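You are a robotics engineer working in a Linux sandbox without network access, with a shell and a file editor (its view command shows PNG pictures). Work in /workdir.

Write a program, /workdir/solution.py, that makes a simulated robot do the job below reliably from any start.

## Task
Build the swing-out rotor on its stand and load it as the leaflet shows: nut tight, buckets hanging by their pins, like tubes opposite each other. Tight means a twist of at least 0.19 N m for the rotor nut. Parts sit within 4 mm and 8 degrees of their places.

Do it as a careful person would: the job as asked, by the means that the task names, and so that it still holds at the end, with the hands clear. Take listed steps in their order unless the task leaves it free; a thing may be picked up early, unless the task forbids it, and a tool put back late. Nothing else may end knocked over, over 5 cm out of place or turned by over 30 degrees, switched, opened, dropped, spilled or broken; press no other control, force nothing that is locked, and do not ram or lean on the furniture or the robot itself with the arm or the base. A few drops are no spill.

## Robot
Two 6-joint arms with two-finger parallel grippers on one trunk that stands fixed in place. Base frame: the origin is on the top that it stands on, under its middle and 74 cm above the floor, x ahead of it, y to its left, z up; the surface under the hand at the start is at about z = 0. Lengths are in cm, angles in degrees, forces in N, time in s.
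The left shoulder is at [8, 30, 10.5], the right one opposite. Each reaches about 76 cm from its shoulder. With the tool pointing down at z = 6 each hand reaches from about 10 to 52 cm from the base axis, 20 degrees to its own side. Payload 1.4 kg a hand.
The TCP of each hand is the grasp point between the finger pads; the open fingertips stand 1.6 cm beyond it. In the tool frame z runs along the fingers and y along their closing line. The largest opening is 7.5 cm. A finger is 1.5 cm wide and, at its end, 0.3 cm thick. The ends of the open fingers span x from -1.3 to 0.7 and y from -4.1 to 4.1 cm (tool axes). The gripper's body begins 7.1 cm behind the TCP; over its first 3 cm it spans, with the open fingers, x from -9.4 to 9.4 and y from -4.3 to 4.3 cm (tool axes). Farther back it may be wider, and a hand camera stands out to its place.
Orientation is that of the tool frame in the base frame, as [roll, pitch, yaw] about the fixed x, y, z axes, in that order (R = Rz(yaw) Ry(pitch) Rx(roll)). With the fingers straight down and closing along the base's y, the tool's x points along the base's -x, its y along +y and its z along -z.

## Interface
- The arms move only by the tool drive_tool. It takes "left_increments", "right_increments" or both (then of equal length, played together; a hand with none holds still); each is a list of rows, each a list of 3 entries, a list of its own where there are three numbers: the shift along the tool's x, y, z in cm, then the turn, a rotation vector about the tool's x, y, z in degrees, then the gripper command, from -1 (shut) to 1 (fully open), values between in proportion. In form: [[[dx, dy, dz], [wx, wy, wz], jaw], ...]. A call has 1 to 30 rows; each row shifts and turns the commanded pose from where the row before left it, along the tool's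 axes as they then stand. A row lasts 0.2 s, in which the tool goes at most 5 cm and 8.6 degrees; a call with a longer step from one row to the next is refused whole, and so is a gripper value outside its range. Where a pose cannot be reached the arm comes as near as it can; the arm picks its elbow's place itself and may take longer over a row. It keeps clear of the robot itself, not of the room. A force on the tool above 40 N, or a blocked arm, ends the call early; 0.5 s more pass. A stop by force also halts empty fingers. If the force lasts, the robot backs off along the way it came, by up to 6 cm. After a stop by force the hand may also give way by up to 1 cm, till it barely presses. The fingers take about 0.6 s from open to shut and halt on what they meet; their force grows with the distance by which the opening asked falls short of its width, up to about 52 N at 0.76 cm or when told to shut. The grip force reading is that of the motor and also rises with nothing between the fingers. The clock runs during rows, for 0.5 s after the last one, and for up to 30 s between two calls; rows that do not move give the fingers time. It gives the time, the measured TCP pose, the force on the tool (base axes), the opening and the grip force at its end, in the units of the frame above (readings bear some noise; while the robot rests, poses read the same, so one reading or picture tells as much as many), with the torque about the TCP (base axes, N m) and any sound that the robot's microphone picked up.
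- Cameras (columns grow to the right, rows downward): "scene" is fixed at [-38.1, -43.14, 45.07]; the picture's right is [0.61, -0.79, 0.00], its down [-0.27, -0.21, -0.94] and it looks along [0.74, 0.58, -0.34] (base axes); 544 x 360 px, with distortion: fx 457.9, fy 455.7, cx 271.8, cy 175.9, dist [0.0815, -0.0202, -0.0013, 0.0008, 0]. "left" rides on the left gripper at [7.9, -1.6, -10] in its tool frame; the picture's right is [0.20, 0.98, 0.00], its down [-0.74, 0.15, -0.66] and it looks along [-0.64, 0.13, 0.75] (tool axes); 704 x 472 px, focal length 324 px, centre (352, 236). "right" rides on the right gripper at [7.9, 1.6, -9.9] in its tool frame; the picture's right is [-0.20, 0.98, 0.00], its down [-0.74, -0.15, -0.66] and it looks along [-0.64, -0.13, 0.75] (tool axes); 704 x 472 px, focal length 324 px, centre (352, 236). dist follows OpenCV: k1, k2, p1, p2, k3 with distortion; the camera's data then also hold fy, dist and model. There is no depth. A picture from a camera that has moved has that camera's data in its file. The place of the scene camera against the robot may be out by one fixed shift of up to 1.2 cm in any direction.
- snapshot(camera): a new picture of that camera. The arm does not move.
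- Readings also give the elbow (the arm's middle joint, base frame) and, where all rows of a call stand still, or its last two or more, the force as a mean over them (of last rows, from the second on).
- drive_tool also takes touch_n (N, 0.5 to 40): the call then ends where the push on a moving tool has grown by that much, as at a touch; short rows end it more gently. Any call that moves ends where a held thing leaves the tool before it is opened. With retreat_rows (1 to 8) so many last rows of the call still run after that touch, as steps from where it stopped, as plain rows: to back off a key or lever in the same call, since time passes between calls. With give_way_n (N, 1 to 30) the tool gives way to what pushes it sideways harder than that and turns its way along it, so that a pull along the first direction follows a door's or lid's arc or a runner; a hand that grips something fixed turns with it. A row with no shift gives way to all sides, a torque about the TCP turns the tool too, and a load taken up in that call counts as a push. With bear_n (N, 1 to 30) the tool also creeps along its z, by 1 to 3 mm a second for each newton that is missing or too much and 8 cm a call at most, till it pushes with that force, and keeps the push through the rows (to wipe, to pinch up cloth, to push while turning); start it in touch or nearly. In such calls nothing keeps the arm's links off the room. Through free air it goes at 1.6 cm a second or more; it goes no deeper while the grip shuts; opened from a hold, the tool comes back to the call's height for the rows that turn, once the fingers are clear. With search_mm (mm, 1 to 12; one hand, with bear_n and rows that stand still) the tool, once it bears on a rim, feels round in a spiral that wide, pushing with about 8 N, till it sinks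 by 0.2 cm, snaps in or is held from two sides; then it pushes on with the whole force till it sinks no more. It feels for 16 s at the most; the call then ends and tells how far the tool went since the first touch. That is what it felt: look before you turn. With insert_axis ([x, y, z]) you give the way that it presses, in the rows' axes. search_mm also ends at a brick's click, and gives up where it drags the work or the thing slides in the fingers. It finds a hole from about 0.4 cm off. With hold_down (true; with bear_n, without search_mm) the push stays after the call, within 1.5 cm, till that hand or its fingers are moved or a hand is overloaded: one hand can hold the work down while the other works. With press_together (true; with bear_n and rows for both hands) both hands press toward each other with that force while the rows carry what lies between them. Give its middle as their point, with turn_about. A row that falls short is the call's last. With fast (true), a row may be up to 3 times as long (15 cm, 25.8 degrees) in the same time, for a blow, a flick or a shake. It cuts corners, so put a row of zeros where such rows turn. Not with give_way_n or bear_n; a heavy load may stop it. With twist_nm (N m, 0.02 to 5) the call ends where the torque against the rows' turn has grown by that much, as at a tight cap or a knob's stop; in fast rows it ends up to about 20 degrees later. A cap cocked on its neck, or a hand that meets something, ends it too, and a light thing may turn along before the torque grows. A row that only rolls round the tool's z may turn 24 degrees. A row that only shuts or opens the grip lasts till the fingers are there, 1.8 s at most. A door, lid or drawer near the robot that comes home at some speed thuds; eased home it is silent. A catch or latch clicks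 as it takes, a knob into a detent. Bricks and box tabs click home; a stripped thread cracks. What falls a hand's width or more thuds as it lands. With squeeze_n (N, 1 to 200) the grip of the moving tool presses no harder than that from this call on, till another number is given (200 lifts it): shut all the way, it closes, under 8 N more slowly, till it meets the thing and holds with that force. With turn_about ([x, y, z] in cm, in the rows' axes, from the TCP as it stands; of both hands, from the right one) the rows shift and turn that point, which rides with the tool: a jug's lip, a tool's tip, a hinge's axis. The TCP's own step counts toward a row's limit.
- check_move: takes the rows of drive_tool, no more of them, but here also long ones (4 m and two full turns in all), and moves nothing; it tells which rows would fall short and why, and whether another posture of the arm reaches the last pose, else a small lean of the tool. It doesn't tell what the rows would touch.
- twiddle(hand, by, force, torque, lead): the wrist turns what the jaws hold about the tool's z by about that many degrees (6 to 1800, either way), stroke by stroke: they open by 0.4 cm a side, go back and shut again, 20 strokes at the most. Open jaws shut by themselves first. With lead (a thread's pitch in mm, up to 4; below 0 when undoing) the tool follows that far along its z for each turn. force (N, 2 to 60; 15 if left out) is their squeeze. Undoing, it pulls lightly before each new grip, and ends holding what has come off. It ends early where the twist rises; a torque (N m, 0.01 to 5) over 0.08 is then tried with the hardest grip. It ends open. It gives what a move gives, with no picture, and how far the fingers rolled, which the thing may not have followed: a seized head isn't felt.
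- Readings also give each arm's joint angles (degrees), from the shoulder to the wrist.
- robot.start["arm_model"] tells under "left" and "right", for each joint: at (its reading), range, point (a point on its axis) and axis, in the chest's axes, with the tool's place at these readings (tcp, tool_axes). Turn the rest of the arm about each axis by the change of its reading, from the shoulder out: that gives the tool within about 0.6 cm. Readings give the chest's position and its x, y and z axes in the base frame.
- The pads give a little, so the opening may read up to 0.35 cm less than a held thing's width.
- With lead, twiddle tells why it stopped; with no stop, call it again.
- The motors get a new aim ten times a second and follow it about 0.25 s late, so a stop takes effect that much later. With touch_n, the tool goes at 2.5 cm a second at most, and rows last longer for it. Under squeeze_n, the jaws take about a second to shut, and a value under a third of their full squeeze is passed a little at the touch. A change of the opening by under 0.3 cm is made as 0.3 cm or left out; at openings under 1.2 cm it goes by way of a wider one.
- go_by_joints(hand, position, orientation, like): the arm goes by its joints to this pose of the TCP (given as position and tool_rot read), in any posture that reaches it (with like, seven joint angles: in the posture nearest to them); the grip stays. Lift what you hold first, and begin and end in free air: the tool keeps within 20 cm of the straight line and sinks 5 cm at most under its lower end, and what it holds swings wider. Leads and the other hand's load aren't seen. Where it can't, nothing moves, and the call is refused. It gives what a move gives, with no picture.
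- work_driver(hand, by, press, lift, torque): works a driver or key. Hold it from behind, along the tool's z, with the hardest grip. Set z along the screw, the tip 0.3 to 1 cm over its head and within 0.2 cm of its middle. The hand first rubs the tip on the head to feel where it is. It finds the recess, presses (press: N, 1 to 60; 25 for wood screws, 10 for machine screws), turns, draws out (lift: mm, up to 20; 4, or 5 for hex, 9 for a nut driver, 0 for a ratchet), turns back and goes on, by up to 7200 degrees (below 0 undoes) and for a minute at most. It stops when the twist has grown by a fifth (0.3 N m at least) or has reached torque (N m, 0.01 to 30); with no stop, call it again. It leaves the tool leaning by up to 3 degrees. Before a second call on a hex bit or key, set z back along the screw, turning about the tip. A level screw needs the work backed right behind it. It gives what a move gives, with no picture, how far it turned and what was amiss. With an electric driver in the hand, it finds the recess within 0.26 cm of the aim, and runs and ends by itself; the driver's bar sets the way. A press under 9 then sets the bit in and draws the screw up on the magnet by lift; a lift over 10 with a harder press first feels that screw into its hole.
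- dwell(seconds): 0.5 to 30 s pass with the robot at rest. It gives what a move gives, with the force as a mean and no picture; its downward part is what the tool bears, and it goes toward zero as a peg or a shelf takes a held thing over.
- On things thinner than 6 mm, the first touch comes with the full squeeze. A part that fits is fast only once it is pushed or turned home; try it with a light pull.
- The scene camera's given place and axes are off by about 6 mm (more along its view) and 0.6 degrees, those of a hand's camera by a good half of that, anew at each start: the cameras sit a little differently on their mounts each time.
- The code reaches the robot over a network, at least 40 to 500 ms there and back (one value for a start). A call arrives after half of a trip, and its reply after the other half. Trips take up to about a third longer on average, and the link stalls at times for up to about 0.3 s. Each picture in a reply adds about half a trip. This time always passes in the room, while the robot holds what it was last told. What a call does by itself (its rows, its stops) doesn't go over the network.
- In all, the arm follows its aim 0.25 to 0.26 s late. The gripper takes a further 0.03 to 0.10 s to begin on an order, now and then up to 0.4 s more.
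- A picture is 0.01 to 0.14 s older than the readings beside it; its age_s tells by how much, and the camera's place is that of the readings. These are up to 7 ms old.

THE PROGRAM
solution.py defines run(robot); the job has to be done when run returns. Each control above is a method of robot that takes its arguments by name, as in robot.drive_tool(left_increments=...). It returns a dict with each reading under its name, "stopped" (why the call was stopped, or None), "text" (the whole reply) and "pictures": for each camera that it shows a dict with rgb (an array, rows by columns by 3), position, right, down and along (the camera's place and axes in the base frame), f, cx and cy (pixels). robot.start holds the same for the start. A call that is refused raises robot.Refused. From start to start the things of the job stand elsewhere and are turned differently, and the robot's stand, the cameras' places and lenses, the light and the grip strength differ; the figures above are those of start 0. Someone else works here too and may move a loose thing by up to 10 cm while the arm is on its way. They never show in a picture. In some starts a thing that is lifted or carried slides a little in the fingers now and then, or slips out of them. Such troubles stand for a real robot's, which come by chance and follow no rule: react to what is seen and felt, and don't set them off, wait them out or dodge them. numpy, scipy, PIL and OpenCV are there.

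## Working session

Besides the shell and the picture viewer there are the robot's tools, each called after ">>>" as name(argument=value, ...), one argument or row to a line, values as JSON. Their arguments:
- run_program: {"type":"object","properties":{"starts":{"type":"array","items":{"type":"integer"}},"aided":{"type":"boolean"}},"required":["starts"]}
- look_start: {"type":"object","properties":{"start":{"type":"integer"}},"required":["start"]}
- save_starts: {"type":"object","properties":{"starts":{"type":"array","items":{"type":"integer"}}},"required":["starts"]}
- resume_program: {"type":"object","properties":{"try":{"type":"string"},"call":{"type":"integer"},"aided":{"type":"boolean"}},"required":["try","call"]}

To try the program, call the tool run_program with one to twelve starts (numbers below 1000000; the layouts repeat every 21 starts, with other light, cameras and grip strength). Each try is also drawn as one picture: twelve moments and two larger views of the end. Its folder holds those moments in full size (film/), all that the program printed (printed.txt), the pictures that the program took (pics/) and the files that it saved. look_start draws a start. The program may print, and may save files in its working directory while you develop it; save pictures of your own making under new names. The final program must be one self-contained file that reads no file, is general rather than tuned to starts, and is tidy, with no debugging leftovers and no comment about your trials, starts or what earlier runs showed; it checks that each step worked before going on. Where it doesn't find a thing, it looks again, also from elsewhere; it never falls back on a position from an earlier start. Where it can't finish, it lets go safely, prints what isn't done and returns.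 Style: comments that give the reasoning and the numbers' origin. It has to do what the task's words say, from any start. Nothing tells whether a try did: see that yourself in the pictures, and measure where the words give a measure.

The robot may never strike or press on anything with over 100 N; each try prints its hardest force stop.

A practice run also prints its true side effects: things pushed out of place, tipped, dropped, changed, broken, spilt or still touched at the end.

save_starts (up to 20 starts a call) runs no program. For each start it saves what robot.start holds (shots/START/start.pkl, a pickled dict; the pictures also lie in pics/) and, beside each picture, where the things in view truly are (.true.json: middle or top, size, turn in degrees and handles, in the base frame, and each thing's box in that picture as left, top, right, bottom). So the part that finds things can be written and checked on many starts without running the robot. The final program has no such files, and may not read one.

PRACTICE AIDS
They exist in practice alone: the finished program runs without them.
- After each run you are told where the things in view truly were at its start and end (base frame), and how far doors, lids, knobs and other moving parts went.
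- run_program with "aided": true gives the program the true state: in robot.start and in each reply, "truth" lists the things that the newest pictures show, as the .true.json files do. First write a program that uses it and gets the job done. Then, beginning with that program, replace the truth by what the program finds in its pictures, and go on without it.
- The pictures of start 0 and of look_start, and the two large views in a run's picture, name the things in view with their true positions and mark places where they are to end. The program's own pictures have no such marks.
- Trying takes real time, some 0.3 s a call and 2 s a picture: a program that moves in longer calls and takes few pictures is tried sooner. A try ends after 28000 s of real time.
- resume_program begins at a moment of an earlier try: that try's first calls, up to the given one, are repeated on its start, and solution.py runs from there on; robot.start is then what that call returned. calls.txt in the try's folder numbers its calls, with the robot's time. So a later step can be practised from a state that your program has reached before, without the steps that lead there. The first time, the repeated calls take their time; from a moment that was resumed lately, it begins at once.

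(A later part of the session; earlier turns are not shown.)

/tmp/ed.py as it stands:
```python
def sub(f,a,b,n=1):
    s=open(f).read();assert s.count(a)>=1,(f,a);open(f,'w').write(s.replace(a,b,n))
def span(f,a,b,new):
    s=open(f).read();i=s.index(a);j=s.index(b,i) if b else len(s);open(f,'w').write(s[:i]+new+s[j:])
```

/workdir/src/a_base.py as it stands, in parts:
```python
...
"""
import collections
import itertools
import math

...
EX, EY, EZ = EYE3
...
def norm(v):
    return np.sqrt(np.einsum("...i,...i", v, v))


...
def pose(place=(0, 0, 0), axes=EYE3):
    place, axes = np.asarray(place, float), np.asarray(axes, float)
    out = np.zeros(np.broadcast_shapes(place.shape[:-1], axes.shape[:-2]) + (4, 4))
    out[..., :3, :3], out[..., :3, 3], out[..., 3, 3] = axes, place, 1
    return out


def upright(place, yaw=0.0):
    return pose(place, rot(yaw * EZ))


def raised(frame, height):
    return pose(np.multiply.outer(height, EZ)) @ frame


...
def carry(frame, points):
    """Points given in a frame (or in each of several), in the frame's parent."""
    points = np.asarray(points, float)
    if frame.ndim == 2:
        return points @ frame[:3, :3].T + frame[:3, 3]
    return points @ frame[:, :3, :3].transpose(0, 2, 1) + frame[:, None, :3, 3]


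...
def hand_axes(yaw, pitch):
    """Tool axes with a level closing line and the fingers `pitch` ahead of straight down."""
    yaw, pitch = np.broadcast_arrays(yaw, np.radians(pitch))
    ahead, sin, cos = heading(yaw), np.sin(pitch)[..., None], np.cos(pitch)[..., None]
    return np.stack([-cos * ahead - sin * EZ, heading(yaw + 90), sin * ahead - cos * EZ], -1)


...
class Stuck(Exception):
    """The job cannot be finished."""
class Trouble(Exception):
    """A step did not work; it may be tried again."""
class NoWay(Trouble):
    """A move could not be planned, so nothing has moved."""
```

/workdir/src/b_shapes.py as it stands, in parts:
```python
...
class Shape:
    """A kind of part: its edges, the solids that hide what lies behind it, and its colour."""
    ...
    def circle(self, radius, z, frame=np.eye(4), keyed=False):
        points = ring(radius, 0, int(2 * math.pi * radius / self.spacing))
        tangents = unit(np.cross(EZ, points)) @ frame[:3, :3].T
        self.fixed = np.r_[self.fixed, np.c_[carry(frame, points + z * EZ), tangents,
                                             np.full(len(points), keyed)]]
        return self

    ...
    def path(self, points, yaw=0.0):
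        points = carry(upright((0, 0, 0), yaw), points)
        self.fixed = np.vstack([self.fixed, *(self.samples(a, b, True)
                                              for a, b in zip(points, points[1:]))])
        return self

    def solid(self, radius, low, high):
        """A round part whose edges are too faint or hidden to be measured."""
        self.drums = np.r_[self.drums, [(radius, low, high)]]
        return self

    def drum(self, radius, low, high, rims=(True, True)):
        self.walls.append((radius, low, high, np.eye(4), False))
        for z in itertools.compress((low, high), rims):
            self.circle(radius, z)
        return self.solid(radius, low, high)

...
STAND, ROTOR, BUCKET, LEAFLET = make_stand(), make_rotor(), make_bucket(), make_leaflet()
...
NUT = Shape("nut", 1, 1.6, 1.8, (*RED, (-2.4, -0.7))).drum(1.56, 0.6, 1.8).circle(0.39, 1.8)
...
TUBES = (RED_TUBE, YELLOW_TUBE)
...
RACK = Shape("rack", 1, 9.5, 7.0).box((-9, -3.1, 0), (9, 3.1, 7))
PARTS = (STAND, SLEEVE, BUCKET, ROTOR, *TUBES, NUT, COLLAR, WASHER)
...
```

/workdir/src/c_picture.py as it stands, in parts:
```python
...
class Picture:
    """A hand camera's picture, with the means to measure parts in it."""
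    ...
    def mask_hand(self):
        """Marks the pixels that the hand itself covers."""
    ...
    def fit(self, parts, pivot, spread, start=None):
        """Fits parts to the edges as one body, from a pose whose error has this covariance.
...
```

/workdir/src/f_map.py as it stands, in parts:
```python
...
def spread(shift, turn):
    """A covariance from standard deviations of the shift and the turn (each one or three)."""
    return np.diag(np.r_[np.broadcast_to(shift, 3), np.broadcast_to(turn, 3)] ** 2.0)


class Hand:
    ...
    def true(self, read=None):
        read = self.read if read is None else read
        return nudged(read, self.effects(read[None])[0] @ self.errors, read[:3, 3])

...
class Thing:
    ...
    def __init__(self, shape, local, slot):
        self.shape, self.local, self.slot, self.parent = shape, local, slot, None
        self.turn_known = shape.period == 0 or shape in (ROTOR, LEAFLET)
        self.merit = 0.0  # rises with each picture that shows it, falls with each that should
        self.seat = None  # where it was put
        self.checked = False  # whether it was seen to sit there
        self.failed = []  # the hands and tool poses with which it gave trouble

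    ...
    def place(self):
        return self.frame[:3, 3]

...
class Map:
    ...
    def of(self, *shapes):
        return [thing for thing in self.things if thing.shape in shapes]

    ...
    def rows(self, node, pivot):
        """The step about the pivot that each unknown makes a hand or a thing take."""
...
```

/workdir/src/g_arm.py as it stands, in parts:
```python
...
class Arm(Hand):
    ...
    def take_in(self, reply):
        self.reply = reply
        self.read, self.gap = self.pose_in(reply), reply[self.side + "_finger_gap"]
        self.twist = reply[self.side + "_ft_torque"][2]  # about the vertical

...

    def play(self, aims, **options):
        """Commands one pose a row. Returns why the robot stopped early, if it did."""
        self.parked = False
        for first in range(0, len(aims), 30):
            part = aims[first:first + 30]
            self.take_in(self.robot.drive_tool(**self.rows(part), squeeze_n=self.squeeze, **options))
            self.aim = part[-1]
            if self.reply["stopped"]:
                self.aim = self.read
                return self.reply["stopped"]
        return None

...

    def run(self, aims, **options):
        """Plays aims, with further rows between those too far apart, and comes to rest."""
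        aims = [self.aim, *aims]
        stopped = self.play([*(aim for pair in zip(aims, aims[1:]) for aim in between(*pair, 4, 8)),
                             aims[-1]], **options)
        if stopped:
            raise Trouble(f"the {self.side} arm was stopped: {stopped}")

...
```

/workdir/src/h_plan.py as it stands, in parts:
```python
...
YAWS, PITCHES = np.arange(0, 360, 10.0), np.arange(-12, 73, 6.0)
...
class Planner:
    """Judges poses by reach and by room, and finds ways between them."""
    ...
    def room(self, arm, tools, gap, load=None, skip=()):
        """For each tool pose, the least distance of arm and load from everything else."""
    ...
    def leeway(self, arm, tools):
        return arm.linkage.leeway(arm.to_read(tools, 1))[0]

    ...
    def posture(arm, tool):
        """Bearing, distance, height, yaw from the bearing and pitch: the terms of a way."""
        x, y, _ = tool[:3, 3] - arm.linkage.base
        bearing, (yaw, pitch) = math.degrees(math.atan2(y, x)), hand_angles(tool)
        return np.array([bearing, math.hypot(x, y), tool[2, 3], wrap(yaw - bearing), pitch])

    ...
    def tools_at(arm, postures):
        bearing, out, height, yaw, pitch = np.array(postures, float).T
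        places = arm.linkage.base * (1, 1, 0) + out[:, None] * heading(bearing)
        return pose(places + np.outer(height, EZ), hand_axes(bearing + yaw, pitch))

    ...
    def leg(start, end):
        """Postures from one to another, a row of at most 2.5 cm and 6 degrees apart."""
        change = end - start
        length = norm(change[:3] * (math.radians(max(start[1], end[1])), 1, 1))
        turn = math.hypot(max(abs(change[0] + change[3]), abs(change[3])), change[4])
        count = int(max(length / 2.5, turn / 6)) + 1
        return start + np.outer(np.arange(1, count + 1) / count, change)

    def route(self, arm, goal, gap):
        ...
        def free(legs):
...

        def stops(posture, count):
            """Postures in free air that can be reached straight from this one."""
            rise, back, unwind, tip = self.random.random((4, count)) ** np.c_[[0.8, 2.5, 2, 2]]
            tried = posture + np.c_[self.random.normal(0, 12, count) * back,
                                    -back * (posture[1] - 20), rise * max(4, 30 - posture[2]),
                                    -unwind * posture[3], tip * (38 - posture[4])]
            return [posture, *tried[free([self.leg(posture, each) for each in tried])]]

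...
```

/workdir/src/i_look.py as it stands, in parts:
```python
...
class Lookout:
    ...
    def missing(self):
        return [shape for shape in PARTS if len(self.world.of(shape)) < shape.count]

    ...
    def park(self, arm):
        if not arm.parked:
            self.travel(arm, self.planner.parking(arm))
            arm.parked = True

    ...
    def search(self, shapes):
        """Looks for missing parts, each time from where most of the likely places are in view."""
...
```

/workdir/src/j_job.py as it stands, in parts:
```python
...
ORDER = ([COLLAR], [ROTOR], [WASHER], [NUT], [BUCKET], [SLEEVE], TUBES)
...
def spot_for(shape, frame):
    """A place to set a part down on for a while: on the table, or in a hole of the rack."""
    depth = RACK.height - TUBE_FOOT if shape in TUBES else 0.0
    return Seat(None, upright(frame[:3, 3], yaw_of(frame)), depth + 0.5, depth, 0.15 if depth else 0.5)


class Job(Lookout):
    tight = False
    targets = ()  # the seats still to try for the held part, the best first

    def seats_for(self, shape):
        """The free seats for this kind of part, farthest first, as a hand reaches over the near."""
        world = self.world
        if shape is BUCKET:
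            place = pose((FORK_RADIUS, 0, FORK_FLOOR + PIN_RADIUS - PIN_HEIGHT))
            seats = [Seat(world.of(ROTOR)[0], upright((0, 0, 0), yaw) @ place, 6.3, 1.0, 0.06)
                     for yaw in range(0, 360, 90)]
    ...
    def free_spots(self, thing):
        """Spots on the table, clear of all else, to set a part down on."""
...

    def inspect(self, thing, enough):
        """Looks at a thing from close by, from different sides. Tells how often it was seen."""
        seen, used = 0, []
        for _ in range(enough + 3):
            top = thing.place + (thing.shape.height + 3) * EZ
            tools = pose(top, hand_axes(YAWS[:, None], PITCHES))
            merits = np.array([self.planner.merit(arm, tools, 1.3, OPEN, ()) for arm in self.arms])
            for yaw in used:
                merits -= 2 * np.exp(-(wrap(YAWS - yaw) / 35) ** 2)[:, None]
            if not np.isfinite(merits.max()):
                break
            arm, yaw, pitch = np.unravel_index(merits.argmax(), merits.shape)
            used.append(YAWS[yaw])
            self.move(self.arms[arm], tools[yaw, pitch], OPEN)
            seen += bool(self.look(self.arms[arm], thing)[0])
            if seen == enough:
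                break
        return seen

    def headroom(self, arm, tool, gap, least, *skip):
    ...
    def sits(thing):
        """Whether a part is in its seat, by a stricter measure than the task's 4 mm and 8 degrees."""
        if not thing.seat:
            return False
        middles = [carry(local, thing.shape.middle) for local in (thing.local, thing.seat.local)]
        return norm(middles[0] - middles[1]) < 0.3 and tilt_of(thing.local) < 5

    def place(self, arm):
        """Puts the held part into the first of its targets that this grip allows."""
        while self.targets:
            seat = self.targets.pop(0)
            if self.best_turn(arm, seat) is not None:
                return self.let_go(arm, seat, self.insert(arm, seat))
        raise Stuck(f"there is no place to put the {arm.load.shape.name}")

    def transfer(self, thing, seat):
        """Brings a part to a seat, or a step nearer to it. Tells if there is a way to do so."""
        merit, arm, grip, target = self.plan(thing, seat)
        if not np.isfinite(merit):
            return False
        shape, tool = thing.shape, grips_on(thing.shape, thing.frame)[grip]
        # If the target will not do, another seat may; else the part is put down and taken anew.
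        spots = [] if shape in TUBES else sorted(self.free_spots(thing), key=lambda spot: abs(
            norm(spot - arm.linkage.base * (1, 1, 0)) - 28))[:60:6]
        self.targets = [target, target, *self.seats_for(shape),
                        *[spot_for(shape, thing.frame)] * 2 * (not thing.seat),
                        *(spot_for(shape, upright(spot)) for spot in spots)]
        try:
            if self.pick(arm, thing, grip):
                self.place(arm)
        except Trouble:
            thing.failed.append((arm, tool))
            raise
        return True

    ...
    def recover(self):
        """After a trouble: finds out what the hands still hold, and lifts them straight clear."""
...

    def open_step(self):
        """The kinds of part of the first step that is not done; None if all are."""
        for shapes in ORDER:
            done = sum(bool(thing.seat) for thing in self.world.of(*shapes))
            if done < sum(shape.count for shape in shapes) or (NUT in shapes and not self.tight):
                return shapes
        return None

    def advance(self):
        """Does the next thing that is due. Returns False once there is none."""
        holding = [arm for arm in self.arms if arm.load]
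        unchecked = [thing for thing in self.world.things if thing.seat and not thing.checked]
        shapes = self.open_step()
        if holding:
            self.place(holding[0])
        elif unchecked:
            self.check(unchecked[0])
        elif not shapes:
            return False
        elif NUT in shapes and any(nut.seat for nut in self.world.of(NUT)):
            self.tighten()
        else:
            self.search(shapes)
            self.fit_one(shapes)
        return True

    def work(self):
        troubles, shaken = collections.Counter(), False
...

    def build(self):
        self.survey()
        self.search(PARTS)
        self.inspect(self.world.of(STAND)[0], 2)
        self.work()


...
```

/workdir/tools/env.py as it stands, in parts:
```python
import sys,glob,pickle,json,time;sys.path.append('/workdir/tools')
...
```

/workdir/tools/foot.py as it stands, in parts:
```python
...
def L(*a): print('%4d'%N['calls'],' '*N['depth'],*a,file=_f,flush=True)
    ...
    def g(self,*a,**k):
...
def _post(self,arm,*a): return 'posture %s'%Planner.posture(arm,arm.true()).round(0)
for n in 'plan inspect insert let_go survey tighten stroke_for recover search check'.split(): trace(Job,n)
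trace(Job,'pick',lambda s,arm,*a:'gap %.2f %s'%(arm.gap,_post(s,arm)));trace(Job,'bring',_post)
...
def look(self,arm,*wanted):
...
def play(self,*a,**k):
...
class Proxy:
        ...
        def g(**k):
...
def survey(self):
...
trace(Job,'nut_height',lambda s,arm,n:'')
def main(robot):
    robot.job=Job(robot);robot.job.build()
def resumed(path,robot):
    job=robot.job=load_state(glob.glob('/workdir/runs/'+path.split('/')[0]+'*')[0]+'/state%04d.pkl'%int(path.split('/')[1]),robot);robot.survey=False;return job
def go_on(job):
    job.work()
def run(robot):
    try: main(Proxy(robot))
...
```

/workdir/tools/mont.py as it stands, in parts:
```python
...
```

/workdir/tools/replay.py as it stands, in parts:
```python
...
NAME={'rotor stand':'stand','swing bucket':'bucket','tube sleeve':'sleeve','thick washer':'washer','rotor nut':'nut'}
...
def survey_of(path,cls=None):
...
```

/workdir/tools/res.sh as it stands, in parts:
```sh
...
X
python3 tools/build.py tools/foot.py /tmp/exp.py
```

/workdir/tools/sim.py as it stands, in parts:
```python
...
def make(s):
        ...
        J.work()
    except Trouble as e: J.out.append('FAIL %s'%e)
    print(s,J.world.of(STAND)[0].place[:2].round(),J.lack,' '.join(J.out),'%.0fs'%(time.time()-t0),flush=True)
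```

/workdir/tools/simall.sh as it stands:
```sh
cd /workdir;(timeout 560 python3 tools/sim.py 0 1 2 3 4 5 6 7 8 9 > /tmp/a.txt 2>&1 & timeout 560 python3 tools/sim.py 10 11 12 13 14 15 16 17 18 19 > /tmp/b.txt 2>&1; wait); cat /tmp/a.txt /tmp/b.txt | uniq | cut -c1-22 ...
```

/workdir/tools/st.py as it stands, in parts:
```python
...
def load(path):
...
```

```bash
cd /workdir && ls -la runs/026_start5/state0675.pkl && cat > /tmp/sv.py <<'X'
exec(open('/workdir/tools/replay.py').read().split("if __name__")[0])
LAY=json.load(open('/workdir/tools/lay.json'))
for f in sys.argv[1:]:
    s=int(f.split('start')[1])%21;t0=time.time()
    J,pics,th=survey_of(f+'/log.pkl');out=[]
    for t in J.world.things:
        c=[norm(t.place[:2]-x['centre'][:2]) for x in LAY.get(str(s),[]) if NAME.get(x['name'],x['name'])==t.shape.name]
        if t.shape is not RACK and (not c or min(c)>(0.5 if t.shape is not LEAFLET else 2) or t.merit<2): out.append('%s %s/%.0f'%(t.shape.name[:3],'%.1f'%min(c) if c else '?',t.merit))
    print(f[-11:],len(pics),', '.join(out),'missing',[s.name for s in J.missing()],'leaf'*(not J.world.of(LEAFLET)),'%.0fs'%(time.time()-t0),flush=True)
X
export OMP_NUM_THREADS=1 OPENBLAS_NUM_THREADS=1; (python3 /tmp/sv.py runs/015_start* runs/026_start[1-4] > /tmp/a.txt 2>&1 & python3 /tmp/sv.py runs/007_start* runs/026_start[56] > /tmp/b.txt 2>&1; wait); cat /tmp/a.txt /tmp/b.txt | cut -c1-230; cp /tmp/sv.py tools/sv.py
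```

```text
-rw-r--r-- 1 agent agent 629368 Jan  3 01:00 runs/026_start5/state0675.pkl
015_start33 21 was 0.5/11, sle 0.5/9, buc 0.6/6, sle 0.8/6, yel 0.5/7, yel 0.7/5, col 0.6/5, red 0.9/5, red 0.7/4 missing []  14s
015_start34 21 sle 1.6/5, buc 0.8/7, buc 1.2/7, buc 1.1/8, yel 1.2/9, sta 1.0/10, sle 1.1/6, sle 1.3/6, col 0.8/3, red 1.3/6, yel 1.4/9, sle 1.5/5, rot 0.5/7, nut 1.1/4, was 1.3/6, red 1.4/4 missing []  14s
015_start35 21 red 0.6/7, nut 0.6/7, was 0.7/5, yel 0.6/10, red 0.6/7, sle 0.8/4 missing []  14s
015_start36 21 sle 0.9/7, sle 0.7/5, sle 0.7/4, buc 0.8/5, yel 1.1/7, nut 0.6/5, col 0.8/5, sle 1.2/6, yel 1.1/9, was 1.0/5, sta 0.7/12, buc 0.6/7, buc 0.7/4, red 1.3/3, red 1.2/3 missing []  14s
015_start37 21 buc 0.5/6, buc 0.6/5 missing ['collar']  14s
015_start38 21 buc 0.8/5, rot 0.8/4, red 0.8/6, yel 0.6/7, col 0.6/2, sle 1.0/4, sle 0.6/7, sle 0.7/2, red 0.9/6, nut 0.9/2, sle 1.2/3, buc 1.3/6, buc 1.1/6, was 1.0/2 missing []  16s
015_start39 21 sta 0.6/7, sle 0.9/8, sle 0.7/8, buc 1.1/6, rot 0.5/8, was 0.8/8, sle 0.6/5, sle 0.8/9, buc 0.9/6, buc 0.8/6, yel 0.9/5, yel 0.8/7, red 1.0/4, red 1.1/3 missing []  14s
015_start40 21 red 0.5/7 missing []  14s
/026_start1 21 lea 9.6/7, buc 0.6/6, buc 1.0/6, buc 0.8/10, red 0.8/5, yel 1.0/7, sle 0.6/7, yel 0.7/6, buc 0.8/5, sle 0.5/6, red 0.9/7, sle 1.1/7, was 1.0/7, col 0.6/9 missing []  14s
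/026_start2 21 sta 0.7/9, buc 0.9/7, buc 0.7/6, yel 0.9/9, yel 0.6/10, red 0.9/6, buc 0.7/6, sle 1.0/8, red 0.8/7, rot 0.5/6, was 0.7/5 missing []  15s
/026_start3 21 lea 7.7/6, buc 0.5/6, buc 0.6/6, buc 0.6/8, buc 0.5/7 missing []  14s
/026_start4 21 lea 12.0/3, buc 0.7/6, buc 0.6/8, buc 0.6/5 missing []  13s
Traceback (most recent call last):
  File "/tmp/sv.py", line 5, in <module>
    J,pics,th=survey_of(f+'/log.pkl');out=[]
              ~~~~~~~~~^^^^^^^^^^^^^^
  File "<string>", line 14, in survey_of
KeyError: 'gap'
```

```bash
cd /workdir && for s in 1 2 3 4 5 6; do grep -o 'leaflet\[[^]]*\]/[0-9]*y[-0-9]*' runs/026_start$s/dev.txt | head -1; python3 -c "
import json;print([x for x in json.load(open('tools/lay.json'))['$s'] if x['name']=='leaflet'])"; done; python3 /tmp/sv.py runs/026_start[56]
```

```text
leaflet[67.8  1.4 -0. ]/8y-91
[{'name': 'leaflet', 'centre': [62.6, 9.3, 0], 'yaw': -90}]
leaflet[54.2 24.2  0. ]/7y-82
[{'name': 'leaflet', 'centre': [54.1, 24.1, 13.3], 'yaw': -83.0}]
leaflet[61.3 25.2 -0. ]/5y-86
[{'name': 'leaflet', 'centre': [55.0, 20.8, 0], 'yaw': -90}]
leaflet[65.9  0.7 -0. ]/2y-97
[{'name': 'leaflet', 'centre': [60.1, 11.2, 0], 'yaw': -90}]
leaflet[65.   2.8 -0. ]/8y-86
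[{'name': 'leaflet', 'centre': [67.8, 17.1, 0], 'yaw': -90}]
leaflet[65.3 16.6 -0. ]/6y-94
[{'name': 'leaflet', 'centre': [59.4, 20.5, 0], 'yaw': -90}]
/026_start5 21 lea 14.5/8, red 0.7/5, was 0.6/7, yel 0.5/4, red 0.5/5 missing []  14s
/026_start6 21 lea 7.2/6, sle 0.7/5, buc 0.7/5, sle 0.7/5, red 0.7/4, red 0.5/3 missing []  14s
```

```bash
cd /workdir && sed -i 's/except Trouble as e: J.out/except (Trouble,Stuck) as e: J.out/' tools/sim.py && export OMP_NUM_THREADS=1 OPENBLAS_NUM_THREADS=1 && bash tools/simall.sh
```

```text
0 [35. 19.] [] cL6 rL6 wL36 nL6 Tl12/140 bL18 bL12 bL12 bL12 sL18 sL18 sL18 sL42 yL42 rR42 rL54 yL42 4s
1 [28.  6.] [] cL6 rL6 wR18 nL18 Tl12/130 bL18 bL12 bL12 bL12 sL18 sR18 sL18 sR24 yR30 rR24 rR42 yR30 4s
2 [33. 16.] [] cL6 rL6 wL12 nL6 Tl6/110 bL12 bL12 bL12 bL12 sL18 sL18 sL18 sR36 yL24 rL30 rL36 yL24 4s
3 [31. 18.] [] cL36 rL6 wL6 nL6 Tl6/130 bL12 bL12 bL12 bL18 sL18 sL18 sL18 sL18 yL30 rR42 rL48 yL36 4s
4 [33.  8.] [] cR24 rL12 wL6 nL18 Tl12/110 bL18 bL18 bL18 bL30 sL24 sL18 sL36 sR24 yL36 rR30 rR48 yR30 4s
5 [33. 14.] [] cL6 rL6 wR30 nL24 Tl12/130 bL12 bL12 bL12 bL18 sL18 sL18 sL18 sL36 yR36 rR54 rR36 yR54 4s
no free way for the left arm
6 [33. 18.] [] cL6 rL6 wL6 nL6 Tl6/120 bL12 bL12 bL12 bL24 sL18 sL18 sR36 sR30* sL18 yL30 rL42 rR42 yL36 5s
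7 [33. 14.] [] cL6 rL6 wL24 nL12 Tl12/130 bL18 bL12 bL12 bL12 sL18 sL18 sL18 sL18 yL36 rR36 rL48 yL42 4s
no free way for the left arm
8 [39. 22.] [] cL12 rL12 wL42 nL36 Tl12/120 bL18 bL36 bL36 bL48* bL12 sL24 sL18 sL18 sL18 yL30 rL30 rL24 yL24 4s
9 [40. 18.] [] cL12 rL12 wL12 nL12 Tl12/110 bL18 bL18 bL18 bL12 sL24 sL24 sL30 sR42 yL30 rL30 rL36 yL24 4s
10 [30.  2.] [] cR12 rL12 wL12 nR12 Tl18/130 bL18 bL18 bL18 bL12 sR24 sR18 sR30 sR24 yR30 rR24 rR36 yR30 4s
11 [38. 15.] [] cL6 rL12 wL6 nL12 Tl12/110 bL30 bL36 bL60* bL18 bL60* bL12 sL24 sL24 sL18 sL24 yL30 rL36 rL36 yL36 4s
12 [27. 16.] [] cR30 rL6 wL0 nL12 Tl6/130 bL12 bL12 bL12 bL12 sL18 sL18 sL18 sR36 yL36 rR30 rL54 yL42 4s
13 [37. 11.] [] cL12 rL12 wL24 nL12 Tl12/100 bL18 bL18 bL12 bL24 sL24 sL24 sL42 sR30 yL30 rR36 rL54 yL36 4s
14 [28. 28.] [] cL12 rL6 wL6 nL12 Tl6/110 bL12 bL12 bL18 bL36 sL18 sL18 sL18 sR12* sL18 yL24 rL36 rL36 yL30 4s
15 [40. 15.] [] cL12 rL12 wL12 nL12 Tl12/90 bL18 bL18 bL18 bL18 sL24 sL24 sL18 sL18 yL36 rL48 rR42 yL42 4s
no free way for the left arm
16 [37. 15.] [] cL6 rL12 wL6 nL6 Tl12/120 bL18 bL18 bL18 bL24 sL24 sL24 sL36 sR36 yL30 rL42 rR42 yL36 4s
17 [34. 14.] [] cL6 rL6 wL18 nL6 Tl12/130 bL12 bL12 bL12 bL12 sL18 sL24 sL30 sR30 yL24 rL30 rL36 yL24 4s
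18 [30. 21.] [] cL6 rL6 wL0 nL12 Tl6/130 bL12 bL12 bL18 bL24 sL18 sL18 sL18 sL18 yL30 rL42 rL48 yL36 4s
19 [30. 16.] [] cL6 rL6 wL6 nL0 Tl6/130 bL12 bL12 bL18 bL12 sL18 sL18 sR30 sR12* sL18 yL24 rL36 rR36 yL30 5s
```

```bash
cd /workdir && cat > /tmp/a.py <<'X'
import sys;sys.argv=['x'];exec(open('/workdir/tools/sim.py').read().split("if __name__")[0])
_r=Planner.route
def route(self,arm,goal,gap):
    try: return _r(self,arm,goal,gap)
    except NoWay:
        ends=np.array([arm.true(),goal]);print('load',arm.load and arm.load.shape.name,[self.posture(arm,t).round() for t in ends],'room',self.room(arm,ends,gap,arm.load),self.room(arm,ends,gap),'leeway',self.leeway(arm,ends), 'up',self.leeway(arm,raised(ends,2)),self.leeway(arm,raised(ends,4)));raise
Planner.route=route
for s in (6,8,16): make(s).work()
X
python3 /tmp/a.py
```

```text
load red tube [array([-51.,  55.,  20.,  -8.,  42.]), array([-18.,  24.,  25.,   4.,  42.])] room [1.38 1.18] [4. 4.] leeway [ 3.22 19.15] up [-3.   17.56] [-3.   15.87]
no free way for the left arm
load red tube [array([-51.,  55.,  21.,  -8.,  42.]), array([-18.,  24.,  25.,   4.,  42.])] room [1.88 1.18] [4. 4.] leeway [ 2.37 19.15] up [-3.   17.56] [-3.   15.87]
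no free way for the left arm
load None [array([-13.,  34.,  13.,  13.,  12.]), array([-53.,  59.,   4., -22.,  36.])] room [1.54 1.06] [1.54 1.06] leeway [15.21  4.21] up [13.92  2.57] [10.3  -0.19]
no free way for the left arm
load red tube [array([-53.,  55.,  20.,  -2.,  42.]), array([-35.,  27.,  25.,  -2.,  42.])] room [1.38 1.25] [4. 4.] leeway [ 1.68 18.48] up [-3.   16.89] [-3.   15.18]
no free way for the left arm
load red tube [array([-53.,  55.,  21.,  -2.,  42.]), array([-35.,  27.,  25.,  -2.,  42.])] room [1.88 1.25] [4. 4.] leeway [ 0.5  18.48] up [-3.   16.89] [-3.   15.18]
no free way for the left arm
load red tube [array([-53.,  55.,  21.,  -2.,  42.]), array([-35.,  27.,  25.,  -2.,  42.])] room [2.2  1.25] [4. 4.] leeway [-1.42 18.48] up [-3.   16.89] [-3.   15.18]
no free way for the left arm
```

```bash
cd /workdir && python3 - <<'X'
exec(open('/tmp/ed.py').read())
f='src/h_plan.py'
span(f,"        def stops(posture, count):","",'''        def grown(paths, count):
            """These paths, and more that go on to a further stop in free air, mostly up and in."""
            stems = [paths[k] for k in self.random.integers(len(paths), size=count)]
            last = np.array([stem[-1] for stem in stems])
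            rise, back, unwind, tip = self.random.random((4, count)) ** np.c_[[0.8, 2.5, 2, 2]]
            _, out, height, yaw, pitch = last.T
            tried = last + np.c_[0 * out, back * (20 - out), rise * np.maximum(4, 30 - height),
                                 -unwind * yaw, tip * (38 - pitch)]
            if len(paths) > 1 or count > 12:  # the easy ways have failed, so feel round nearer by
                tried += (last - tried) * self.random.random((count, 1)) ** 2
                tried += self.random.normal(0, (5, 3, 0.5, 5, 5), (count, 5))
            fine = free([self.leg(*pair) for pair in zip(last, tried)])
            return paths + [[*stem, stop] for stem, stop, good in zip(stems, tried, fine) if good]

        def along(path):
            return np.vstack([self.leg(*pair) for pair in zip(path, path[1:])])

        outs, backs = [[start]], [[end]]
        for count in (12, 40, 80, 160, 160, None):
            pairs = list(itertools.product(outs, backs))
            pairs = [pairs[k] for k in self.random.permutation(len(pairs))[:170]]
            fine = free([self.leg(out[-1], back[-1]) for out, back in pairs])
            ways = [along(out + back[::-1]) for out, back in itertools.compress(pairs, fine)]
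            if ways:
                return [*self.tools_at(arm, min(ways, key=len))[:-1], goal]
            if count:
                outs, backs = grown(outs, count), grown(backs, count)
        raise NoWay(f"no free way for the {arm.side} arm")
''')
X
export OMP_NUM_THREADS=1 OPENBLAS_NUM_THREADS=1 && bash tools/simall.sh | cut -c1-30,110-200
```

```text
0 [35. 19.] [] cL6 rL6 wL36 nL
1 [28.  6.] [] cL6 rL6 wR18 nL
2 [33. 16.] [] cL6 rL6 wL12 nL
3 [31. 18.] [] cL36 rL6 wL6 nL
4 [33.  8.] [] cR24 rL12 wL6 n
5 [33. 14.] [] cL6 rL6 wR30 nL
6 [33. 18.] [] cL6 rL6 wL6 nL6
7 [33. 14.] [] cL6 rL6 wL24 nL
8 [39. 22.] [] cL12 rL12 wL36  4s
9 [40. 18.] [] cL12 rL12 wL12 
10 [30.  2.] [] cR12 rL12 wL12
11 [38. 15.] [] cL6 rL12 wL6 n yL36 5s
12 [27. 16.] [] cR30 rL6 wL0 n
13 [37. 11.] [] cL12 rL12 wL24
14 [28. 28.] [] cL12 rL6 wL6 ns
15 [40. 15.] [] cL12 rL12 wL12
16 [37. 15.] [] cL6 rL12 wL6 n
17 [34. 14.] [] cL6 rL6 wL18 n
18 [30. 21.] [] cL6 rL6 wL0 nL
19 [30. 16.] [] cL6 rL6 wL6 nL
```

```bash
cd /workdir && cat > tools/old.py <<'X'
exec(open('/workdir/tools/env.py').read())
SH={v.name:v for v in list(globals().values()) if isinstance(v,Shape)}
class H: pass
def old_look(run,n):
    run=glob.glob('/workdir/runs/%s*'%run)[0]
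    rgb=cv2.imread(run+'/p%03d.png'%n)[...,::-1].copy();d=pickle.load(open(run+'/look%03d.pkl'%n,'rb'))
    h=H();h.eye=H();h.eye.mount=h.eye.given_mount=d['mount'];h.gap=d['gap']
    p=Picture(dict(f=d.get('f',324),cx=352,cy=236,right=EX,down=EY,along=EZ,position=(0,0,0),rgb=rgb),h);p.camera=d['camera'];p.mask_hand();p.rgb=rgb
    return p,d['things']
X
cat > /tmp/a.py <<'X'
exec(open('/workdir/tools/old.py').read())
import re
res={}
for s in (2,3,4,5,6):
    run='026_start%d'%s
    ns=[int(m.group(1)) for l in open('/workdir/runs/%s/dev.txt'%run) for m in [re.search(r'look#(\d+) .*nut q',l)] if m]
    for n in ns[:9]+ns[-2:]:
        p,th=old_look(run,n)
        fr=[t[1] for t in th if t[0]=='nut']
        if not fr: continue
        fr=fr[0];out=[]
        for low in (0.45,0.55,0.6,0.65,0.75):
            sh=Shape('n',1,1.6,1.8).drum(1.56,low,1.8).circle(0.39,1.8).solid(1.0,0,low)
            pv=carry(fr,sh.middle);sp=spread(0.3,4);rng=np.random.default_rng(0)
            fits=[p.fit([(sh,fr,(),True)],pv,sp,st) for st in [None,*rng.multivariate_normal(np.zeros(6),sp,5)]]
            f=max([f for f in fits if f],key=lambda f:f.quality);out.append(f.quality);res.setdefault(low,[]).append(f.quality)
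            if low==0.6: g=f
        print(s,n,'z%.1f'%fr[2,3],np.round(out,2),g.step.round(2))
print({k:np.mean(v).round(3) for k,v in res.items()})
X
python3 /tmp/a.py | awk 'NR%2==1 || /{/'
```

```text
2 45 z-0.0 [0.96 0.98 0.96 0.99 0.97] [ 0.03 -0.05 -0.13  0.17 -1.25 -2.54]
2 47 z-0.0 [0.78 0.84 0.9  0.9  0.85] [-0.02  0.19  0.17  2.   -0.13  0.83]
2 49 z13.5 [0.92 0.95 0.96 0.94 0.89] [-0.07  0.03  0.05  0.2   1.23 -0.01]
2 51 z12.1 [0.8  0.93 0.98 0.99 0.95] [ 0.04 -0.01 -0.07 -0.13  0.71 -3.74]
2 53 z12.1 [0.73 0.87 0.89 0.87 0.9 ] [ 0.08  0.07 -0.04 -1.48  1.03 15.76]
2 73 z11.3 [0.74 0.92 0.97 0.98 0.87] [ 0.05  0.01 -0.04  0.16 -0.07 -4.18]
3 50 z0.0 [0.81 0.91 0.93 0.95 0.92] [ 0.    0.01  0.03 -1.26  0.24 -1.15]
3 52 z0.0 [0.78 0.85 0.9  0.92 0.82] [ 0.01  0.04  0.05  0.35 -0.88  4.03]
3 54 z12.2 [0.89 0.93 0.93 0.93 0.64] [-0.7   0.15  0.68 -4.25 -0.87 -0.06]
3 56 z12.6 [0.91 0.93 0.91 0.93 0.72] [-0.71  0.13  0.55 -6.46 -5.05 -0.35]
3 60 z12.0 [0.51 0.48 0.46 0.42 0.57] [-0.12 -0.3  -1.46  7.32 -4.41  0.5 ]
4 52 z-0.0 [0.89 0.96 0.95 0.95 0.85] [-0.01 -0.   -0.02 -0.44  1.    3.33]
4 54 z-0.0 [0.78 0.91 0.93 0.93 0.86] [-0.14  0.09  0.1   0.58  0.65 -3.15]
4 56 z14.3 [0.82 0.93 0.93 0.95 0.9 ] [ 0.15 -0.09 -0.76 -3.18  1.74  0.01]
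4 58 z13.7 [0.86 0.94 0.95 0.96 0.9 ] [ 0.21 -0.17 -0.85 -2.59 -0.61  0.12]
4 60 z13.0 [0.88 0.91 0.91 0.9  0.85] [ 0.24 -0.14 -0.89 -0.32  0.17  0.01]
4 60 z13.0 [0.88 0.91 0.91 0.9  0.85] [ 0.24 -0.14 -0.89 -0.32  0.17  0.01]
5 54 z-0.0 [0.72 0.84 0.89 0.91 0.84] [ 0.01 -0.01  0.03 -0.07  0.95 -4.99]
5 56 z-0.0 [0.75 0.89 0.95 0.91 0.84] [ 0.01 -0.01  0.   -0.03  0.56 -3.71]
5 58 z12.8 [0.93 0.94 0.97 0.89 0.85] [ 0.1  -0.02 -0.03  0.65  0.54  0.  ]
5 60 z13.0 [0.91 0.95 0.95 0.93 0.86] [ 0.06 -0.02 -0.03  0.08  0.07  0.  ]
5 79 z11.4 [0.75 0.85 0.92 0.91 0.91] [-0.01 -0.02 -0.   -0.18  0.67 13.9 ]
6 45 z-0.0 [0.95 0.96 0.97 0.97 0.95] [ 0.06 -0.05 -0.18  0.81 -1.22 -5.56]
6 47 z-0.1 [0.76 0.84 0.87 0.83 0.76] [-0.07  0.11  0.1   1.38  0.44 -1.38]
6 49 z12.6 [0.86 0.91 0.93 0.9  0.84] [-0.1   0.05  0.09  0.37  0.55 -0.  ]
6 51 z12.7 [0.87 0.95 0.96 0.95 0.9 ] [-0.09  0.04  0.08  0.05  0.73  0.  ]
6 53 z12.0 [0.79 0.91 0.96 0.96 0.91] [ 0.01  0.   -0.01  0.18  0.56 -4.22]
6 72 z11.3 [0.79 0.94 0.95 0.96 0.88] [ 0.03  0.01 -0.03  0.07 -0.27  0.  ]
{0.45: np.float64(0.82), 0.55: np.float64(0.895), 0.6: np.float64(0.916), 0.65: np.float64(0.901), 0.75: np.float64(0.842)}
```

```bash
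cd /workdir && python3 - <<'X'
exec(open('/tmp/ed.py').read())
f='src/j_job.py'
span(f,"    def build(","",'''    def review(self):
        """Looks over the loaded rotor from two sides, and unchecks what is not seen to be right."""
        parts = [thing for thing in self.world.things if thing.seat]
        sightings = self.inspect(self.world.of(STAND)[0], 2, parts)
        for thing, seen in zip(parts, zip(*sightings)):
            thing.checked = self.sits(thing) and (any(seen) or False not in seen)

    def build(self):
        self.survey()
        self.search(PARTS)
        if not self.world.of(STAND):
            raise Stuck("the stand is not found")
        self.work()

    def leave(self):
        """Sets down what a hand still holds, and takes both hands clear."""
        for arm in self.arms:
            with contextlib.suppress(Trouble, Stuck):
                if arm.load:
                    self.recover()
                if arm.load:
                    self.targets = self.ways_down(arm, arm.load)
                    self.place(arm)
            with contextlib.suppress(Trouble):
                self.recover()
                self.park(arm)


def run(robot):
    job = Job(robot)
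    try:
        job.build()
        print("The rotor is built and loaded.")
    except (Stuck, Trouble) as reason:
        print(f"Given up: {reason}. Not done: {', '.join(job.undone())}.")
    if job.world:
        job.leave()
''')
sub(f,'''    def inspect(self, thing, enough):
        """Looks at a thing from close by, from different sides. Tells how often it was seen."""
        seen, used = 0, []
        for _ in range(enough + 3):
            top = thing.place + (thing.shape.height + 3) * EZ
            tools = pose(top, hand_axes(YAWS[:, None], PITCHES))
''','''    def inspect(self, thing, enough, others=()):
        """Looks at a thing from close by and from different sides, until it was seen often enough.

        For each picture that showed it, tells which of the others were seen.
        """
        sightings, used = [], []
        for _ in range(enough + 3):
            top = max(each.place[2] + each.shape.height for each in [thing, *others])
            tools = pose([*thing.place[:2], top + 3], hand_axes(YAWS[:, None], PITCHES))
''')
sub(f,'''            seen += bool(self.look(self.arms[arm], thing)[0])
            if seen == enough:
                break
        return seen
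''','''            seen, *rest = self.look(self.arms[arm], thing, *others)
            sightings += [rest] if seen else []
            if len(sightings) == enough or thing not in self.world.things:
                break
        return sightings
''')
sub(f,'''        spots = [] if shape in TUBES else sorted(self.free_spots(thing), key=lambda spot: abs(
            norm(spot - arm.linkage.base * (1, 1, 0)) - 28))[:60:6]
        self.targets = [target, target, *self.seats_for(shape),
                        *[spot_for(shape, thing.frame)] * 2 * (not thing.seat),
                        *(spot_for(shape, upright(spot)) for spot in spots)]
''','''        if thing.parent is None:
            thing.origin = thing.frame
        self.targets = [target, target, *self.seats_for(shape), *self.ways_down(arm, thing)]
''')
sub(f,'''    def place(self, arm):''','''    def ways_down(self, arm, thing):
        """Where a part can be set down again: where it came from, or in easy reach."""
        spots = [] if thing.shape in TUBES else self.free_spots(thing)
        spots = sorted(spots, key=lambda spot: abs(norm(spot - arm.linkage.base * (1, 1, 0)) - 28))
        return [spot_for(thing.shape, frame)
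                for frame in (thing.origin, thing.origin, *map(upright, spots[:60:6]))]

    def place(self, arm):''')
span(f,"    def open_step(","    def advance(",'''    def lacking(self, shapes):
        """How many parts of these kinds are not in their seats."""
        return sum(shape.count - sum(bool(thing.seat) for thing in self.world.of(shape))
                   for shape in shapes)

    def open_step(self):
        """The kinds of part of the first step that is not done; None if all are."""
        return next((shapes for shapes in ORDER
                     if self.lacking(shapes) or (NUT in shapes and not self.tight)), None)

    def undone(self):
        if not self.world:
            return ["all"]
        steps = [f"{self.lacking([shape])} x {shape.name}" for shapes in ORDER for shape in shapes
                 if self.lacking([shape])]
        return steps + ["tightening the nut"] * (not self.tight) or ["the last check"]

''')
sub(f,"""        elif not shapes:
            return False
""","""        elif not shapes:
            if self.reviewed:
                return False
            self.reviewed = True
            self.review()
        elif not self.world.of(STAND)[0].turn_known or not self.inspected:
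            self.inspected = len(self.inspect(self.world.of(STAND)[0], 2)) > 0
            if not (self.inspected and self.world.of(STAND)[0].turn_known):
                raise Trouble("the stand's shaft is not seen")
""")
sub(f,"    tight = False\n","    inspected = tight = reviewed = False\n")
sub('src/f_map.py',"        self.seat = None  # where it was put\n","        self.origin = local  # where it stood before it was taken\n        self.seat = None  # where it was put\n")
sub('src/a_base.py',"import collections\n","import collections\nimport contextlib\n")
sub('src/g_arm.py',"""            self.take_in(self.robot.drive_tool(**self.rows(part), squeeze_n=self.squeeze, **options))
""","""            try:
                self.take_in(self.robot.drive_tool(**self.rows(part), squeeze_n=self.squeeze))
            except self.robot.Refused as refusal:
                return str(refusal)
""")
sub('src/g_arm.py',"def play(self, aims, **options):","def play(self, aims):")
sub('src/g_arm.py',"def run(self, aims, **options):","def run(self, aims):")
sub('src/g_arm.py',"aims[-1]], **options)","aims[-1]])")
f='tools/foot.py'
span(f,"def main(robot):","def resumed(","""_run_all=run;_init=Job.__init__
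def init(self,robot): robot.job=self;_init(self,robot)
Job.__init__=init
def main(robot): _run_all(robot)
_print=print
def print(*a): L('PRINT',*a);_print(*a)
""")
sub(f,"    job.work()\n","    try: job.work()\n    except Stuck as e: print('Stuck',e)\n    job.leave()\n")
sub(f,"recover search check'","recover search check review'")
X
python3 tools/sim.py 3 14 && python3 tools/build.py tools/foot.py && cat > tools/sum.sh <<'X'
#!/bin/bash
# sum.sh N [lines]: troubles of the newest N runs
cd /workdir; for d in $(ls -d runs/* | tail -${1:-1}); do echo "== $d $(grep -c 'let_go.*->' $d/dev.txt) put; $(tail -1 $d/dev.txt)"; grep -e PRINT -e STOP -e SOUND -e Error -e ' check ' -e 'look#.* [+-][a-z]' $d/dev.txt | sed 's/; the commanded pose is now the measured one//; s/\(look#[0-9]* .\) .* x[0-9]* \([+-][a-z]\)/\1 \2/; s/PRINT //' | tr -s ' ' | cut -c1-${W:-170} | head -${2:-14}; done
X
```

```text
the nut did not sit right
3 [31. 18.] [] cL36 rL6 wL6 nL6 Tl6/130 bL12 bL12 bL12 bL18 sL18 sL18 sL18 sL18 yL30 rR42 rL48 yL36 nL6 5s
the nut did not sit right
14 [28. 28.] [] cL12 rL6 wL6 nL12 Tl6/110 bL12 bL12 bL18 bL36 sL18 sL18 sL18 sR12* sL18 yL24 rL36 rL36 yL30 nL6 5s
2262 lines
```

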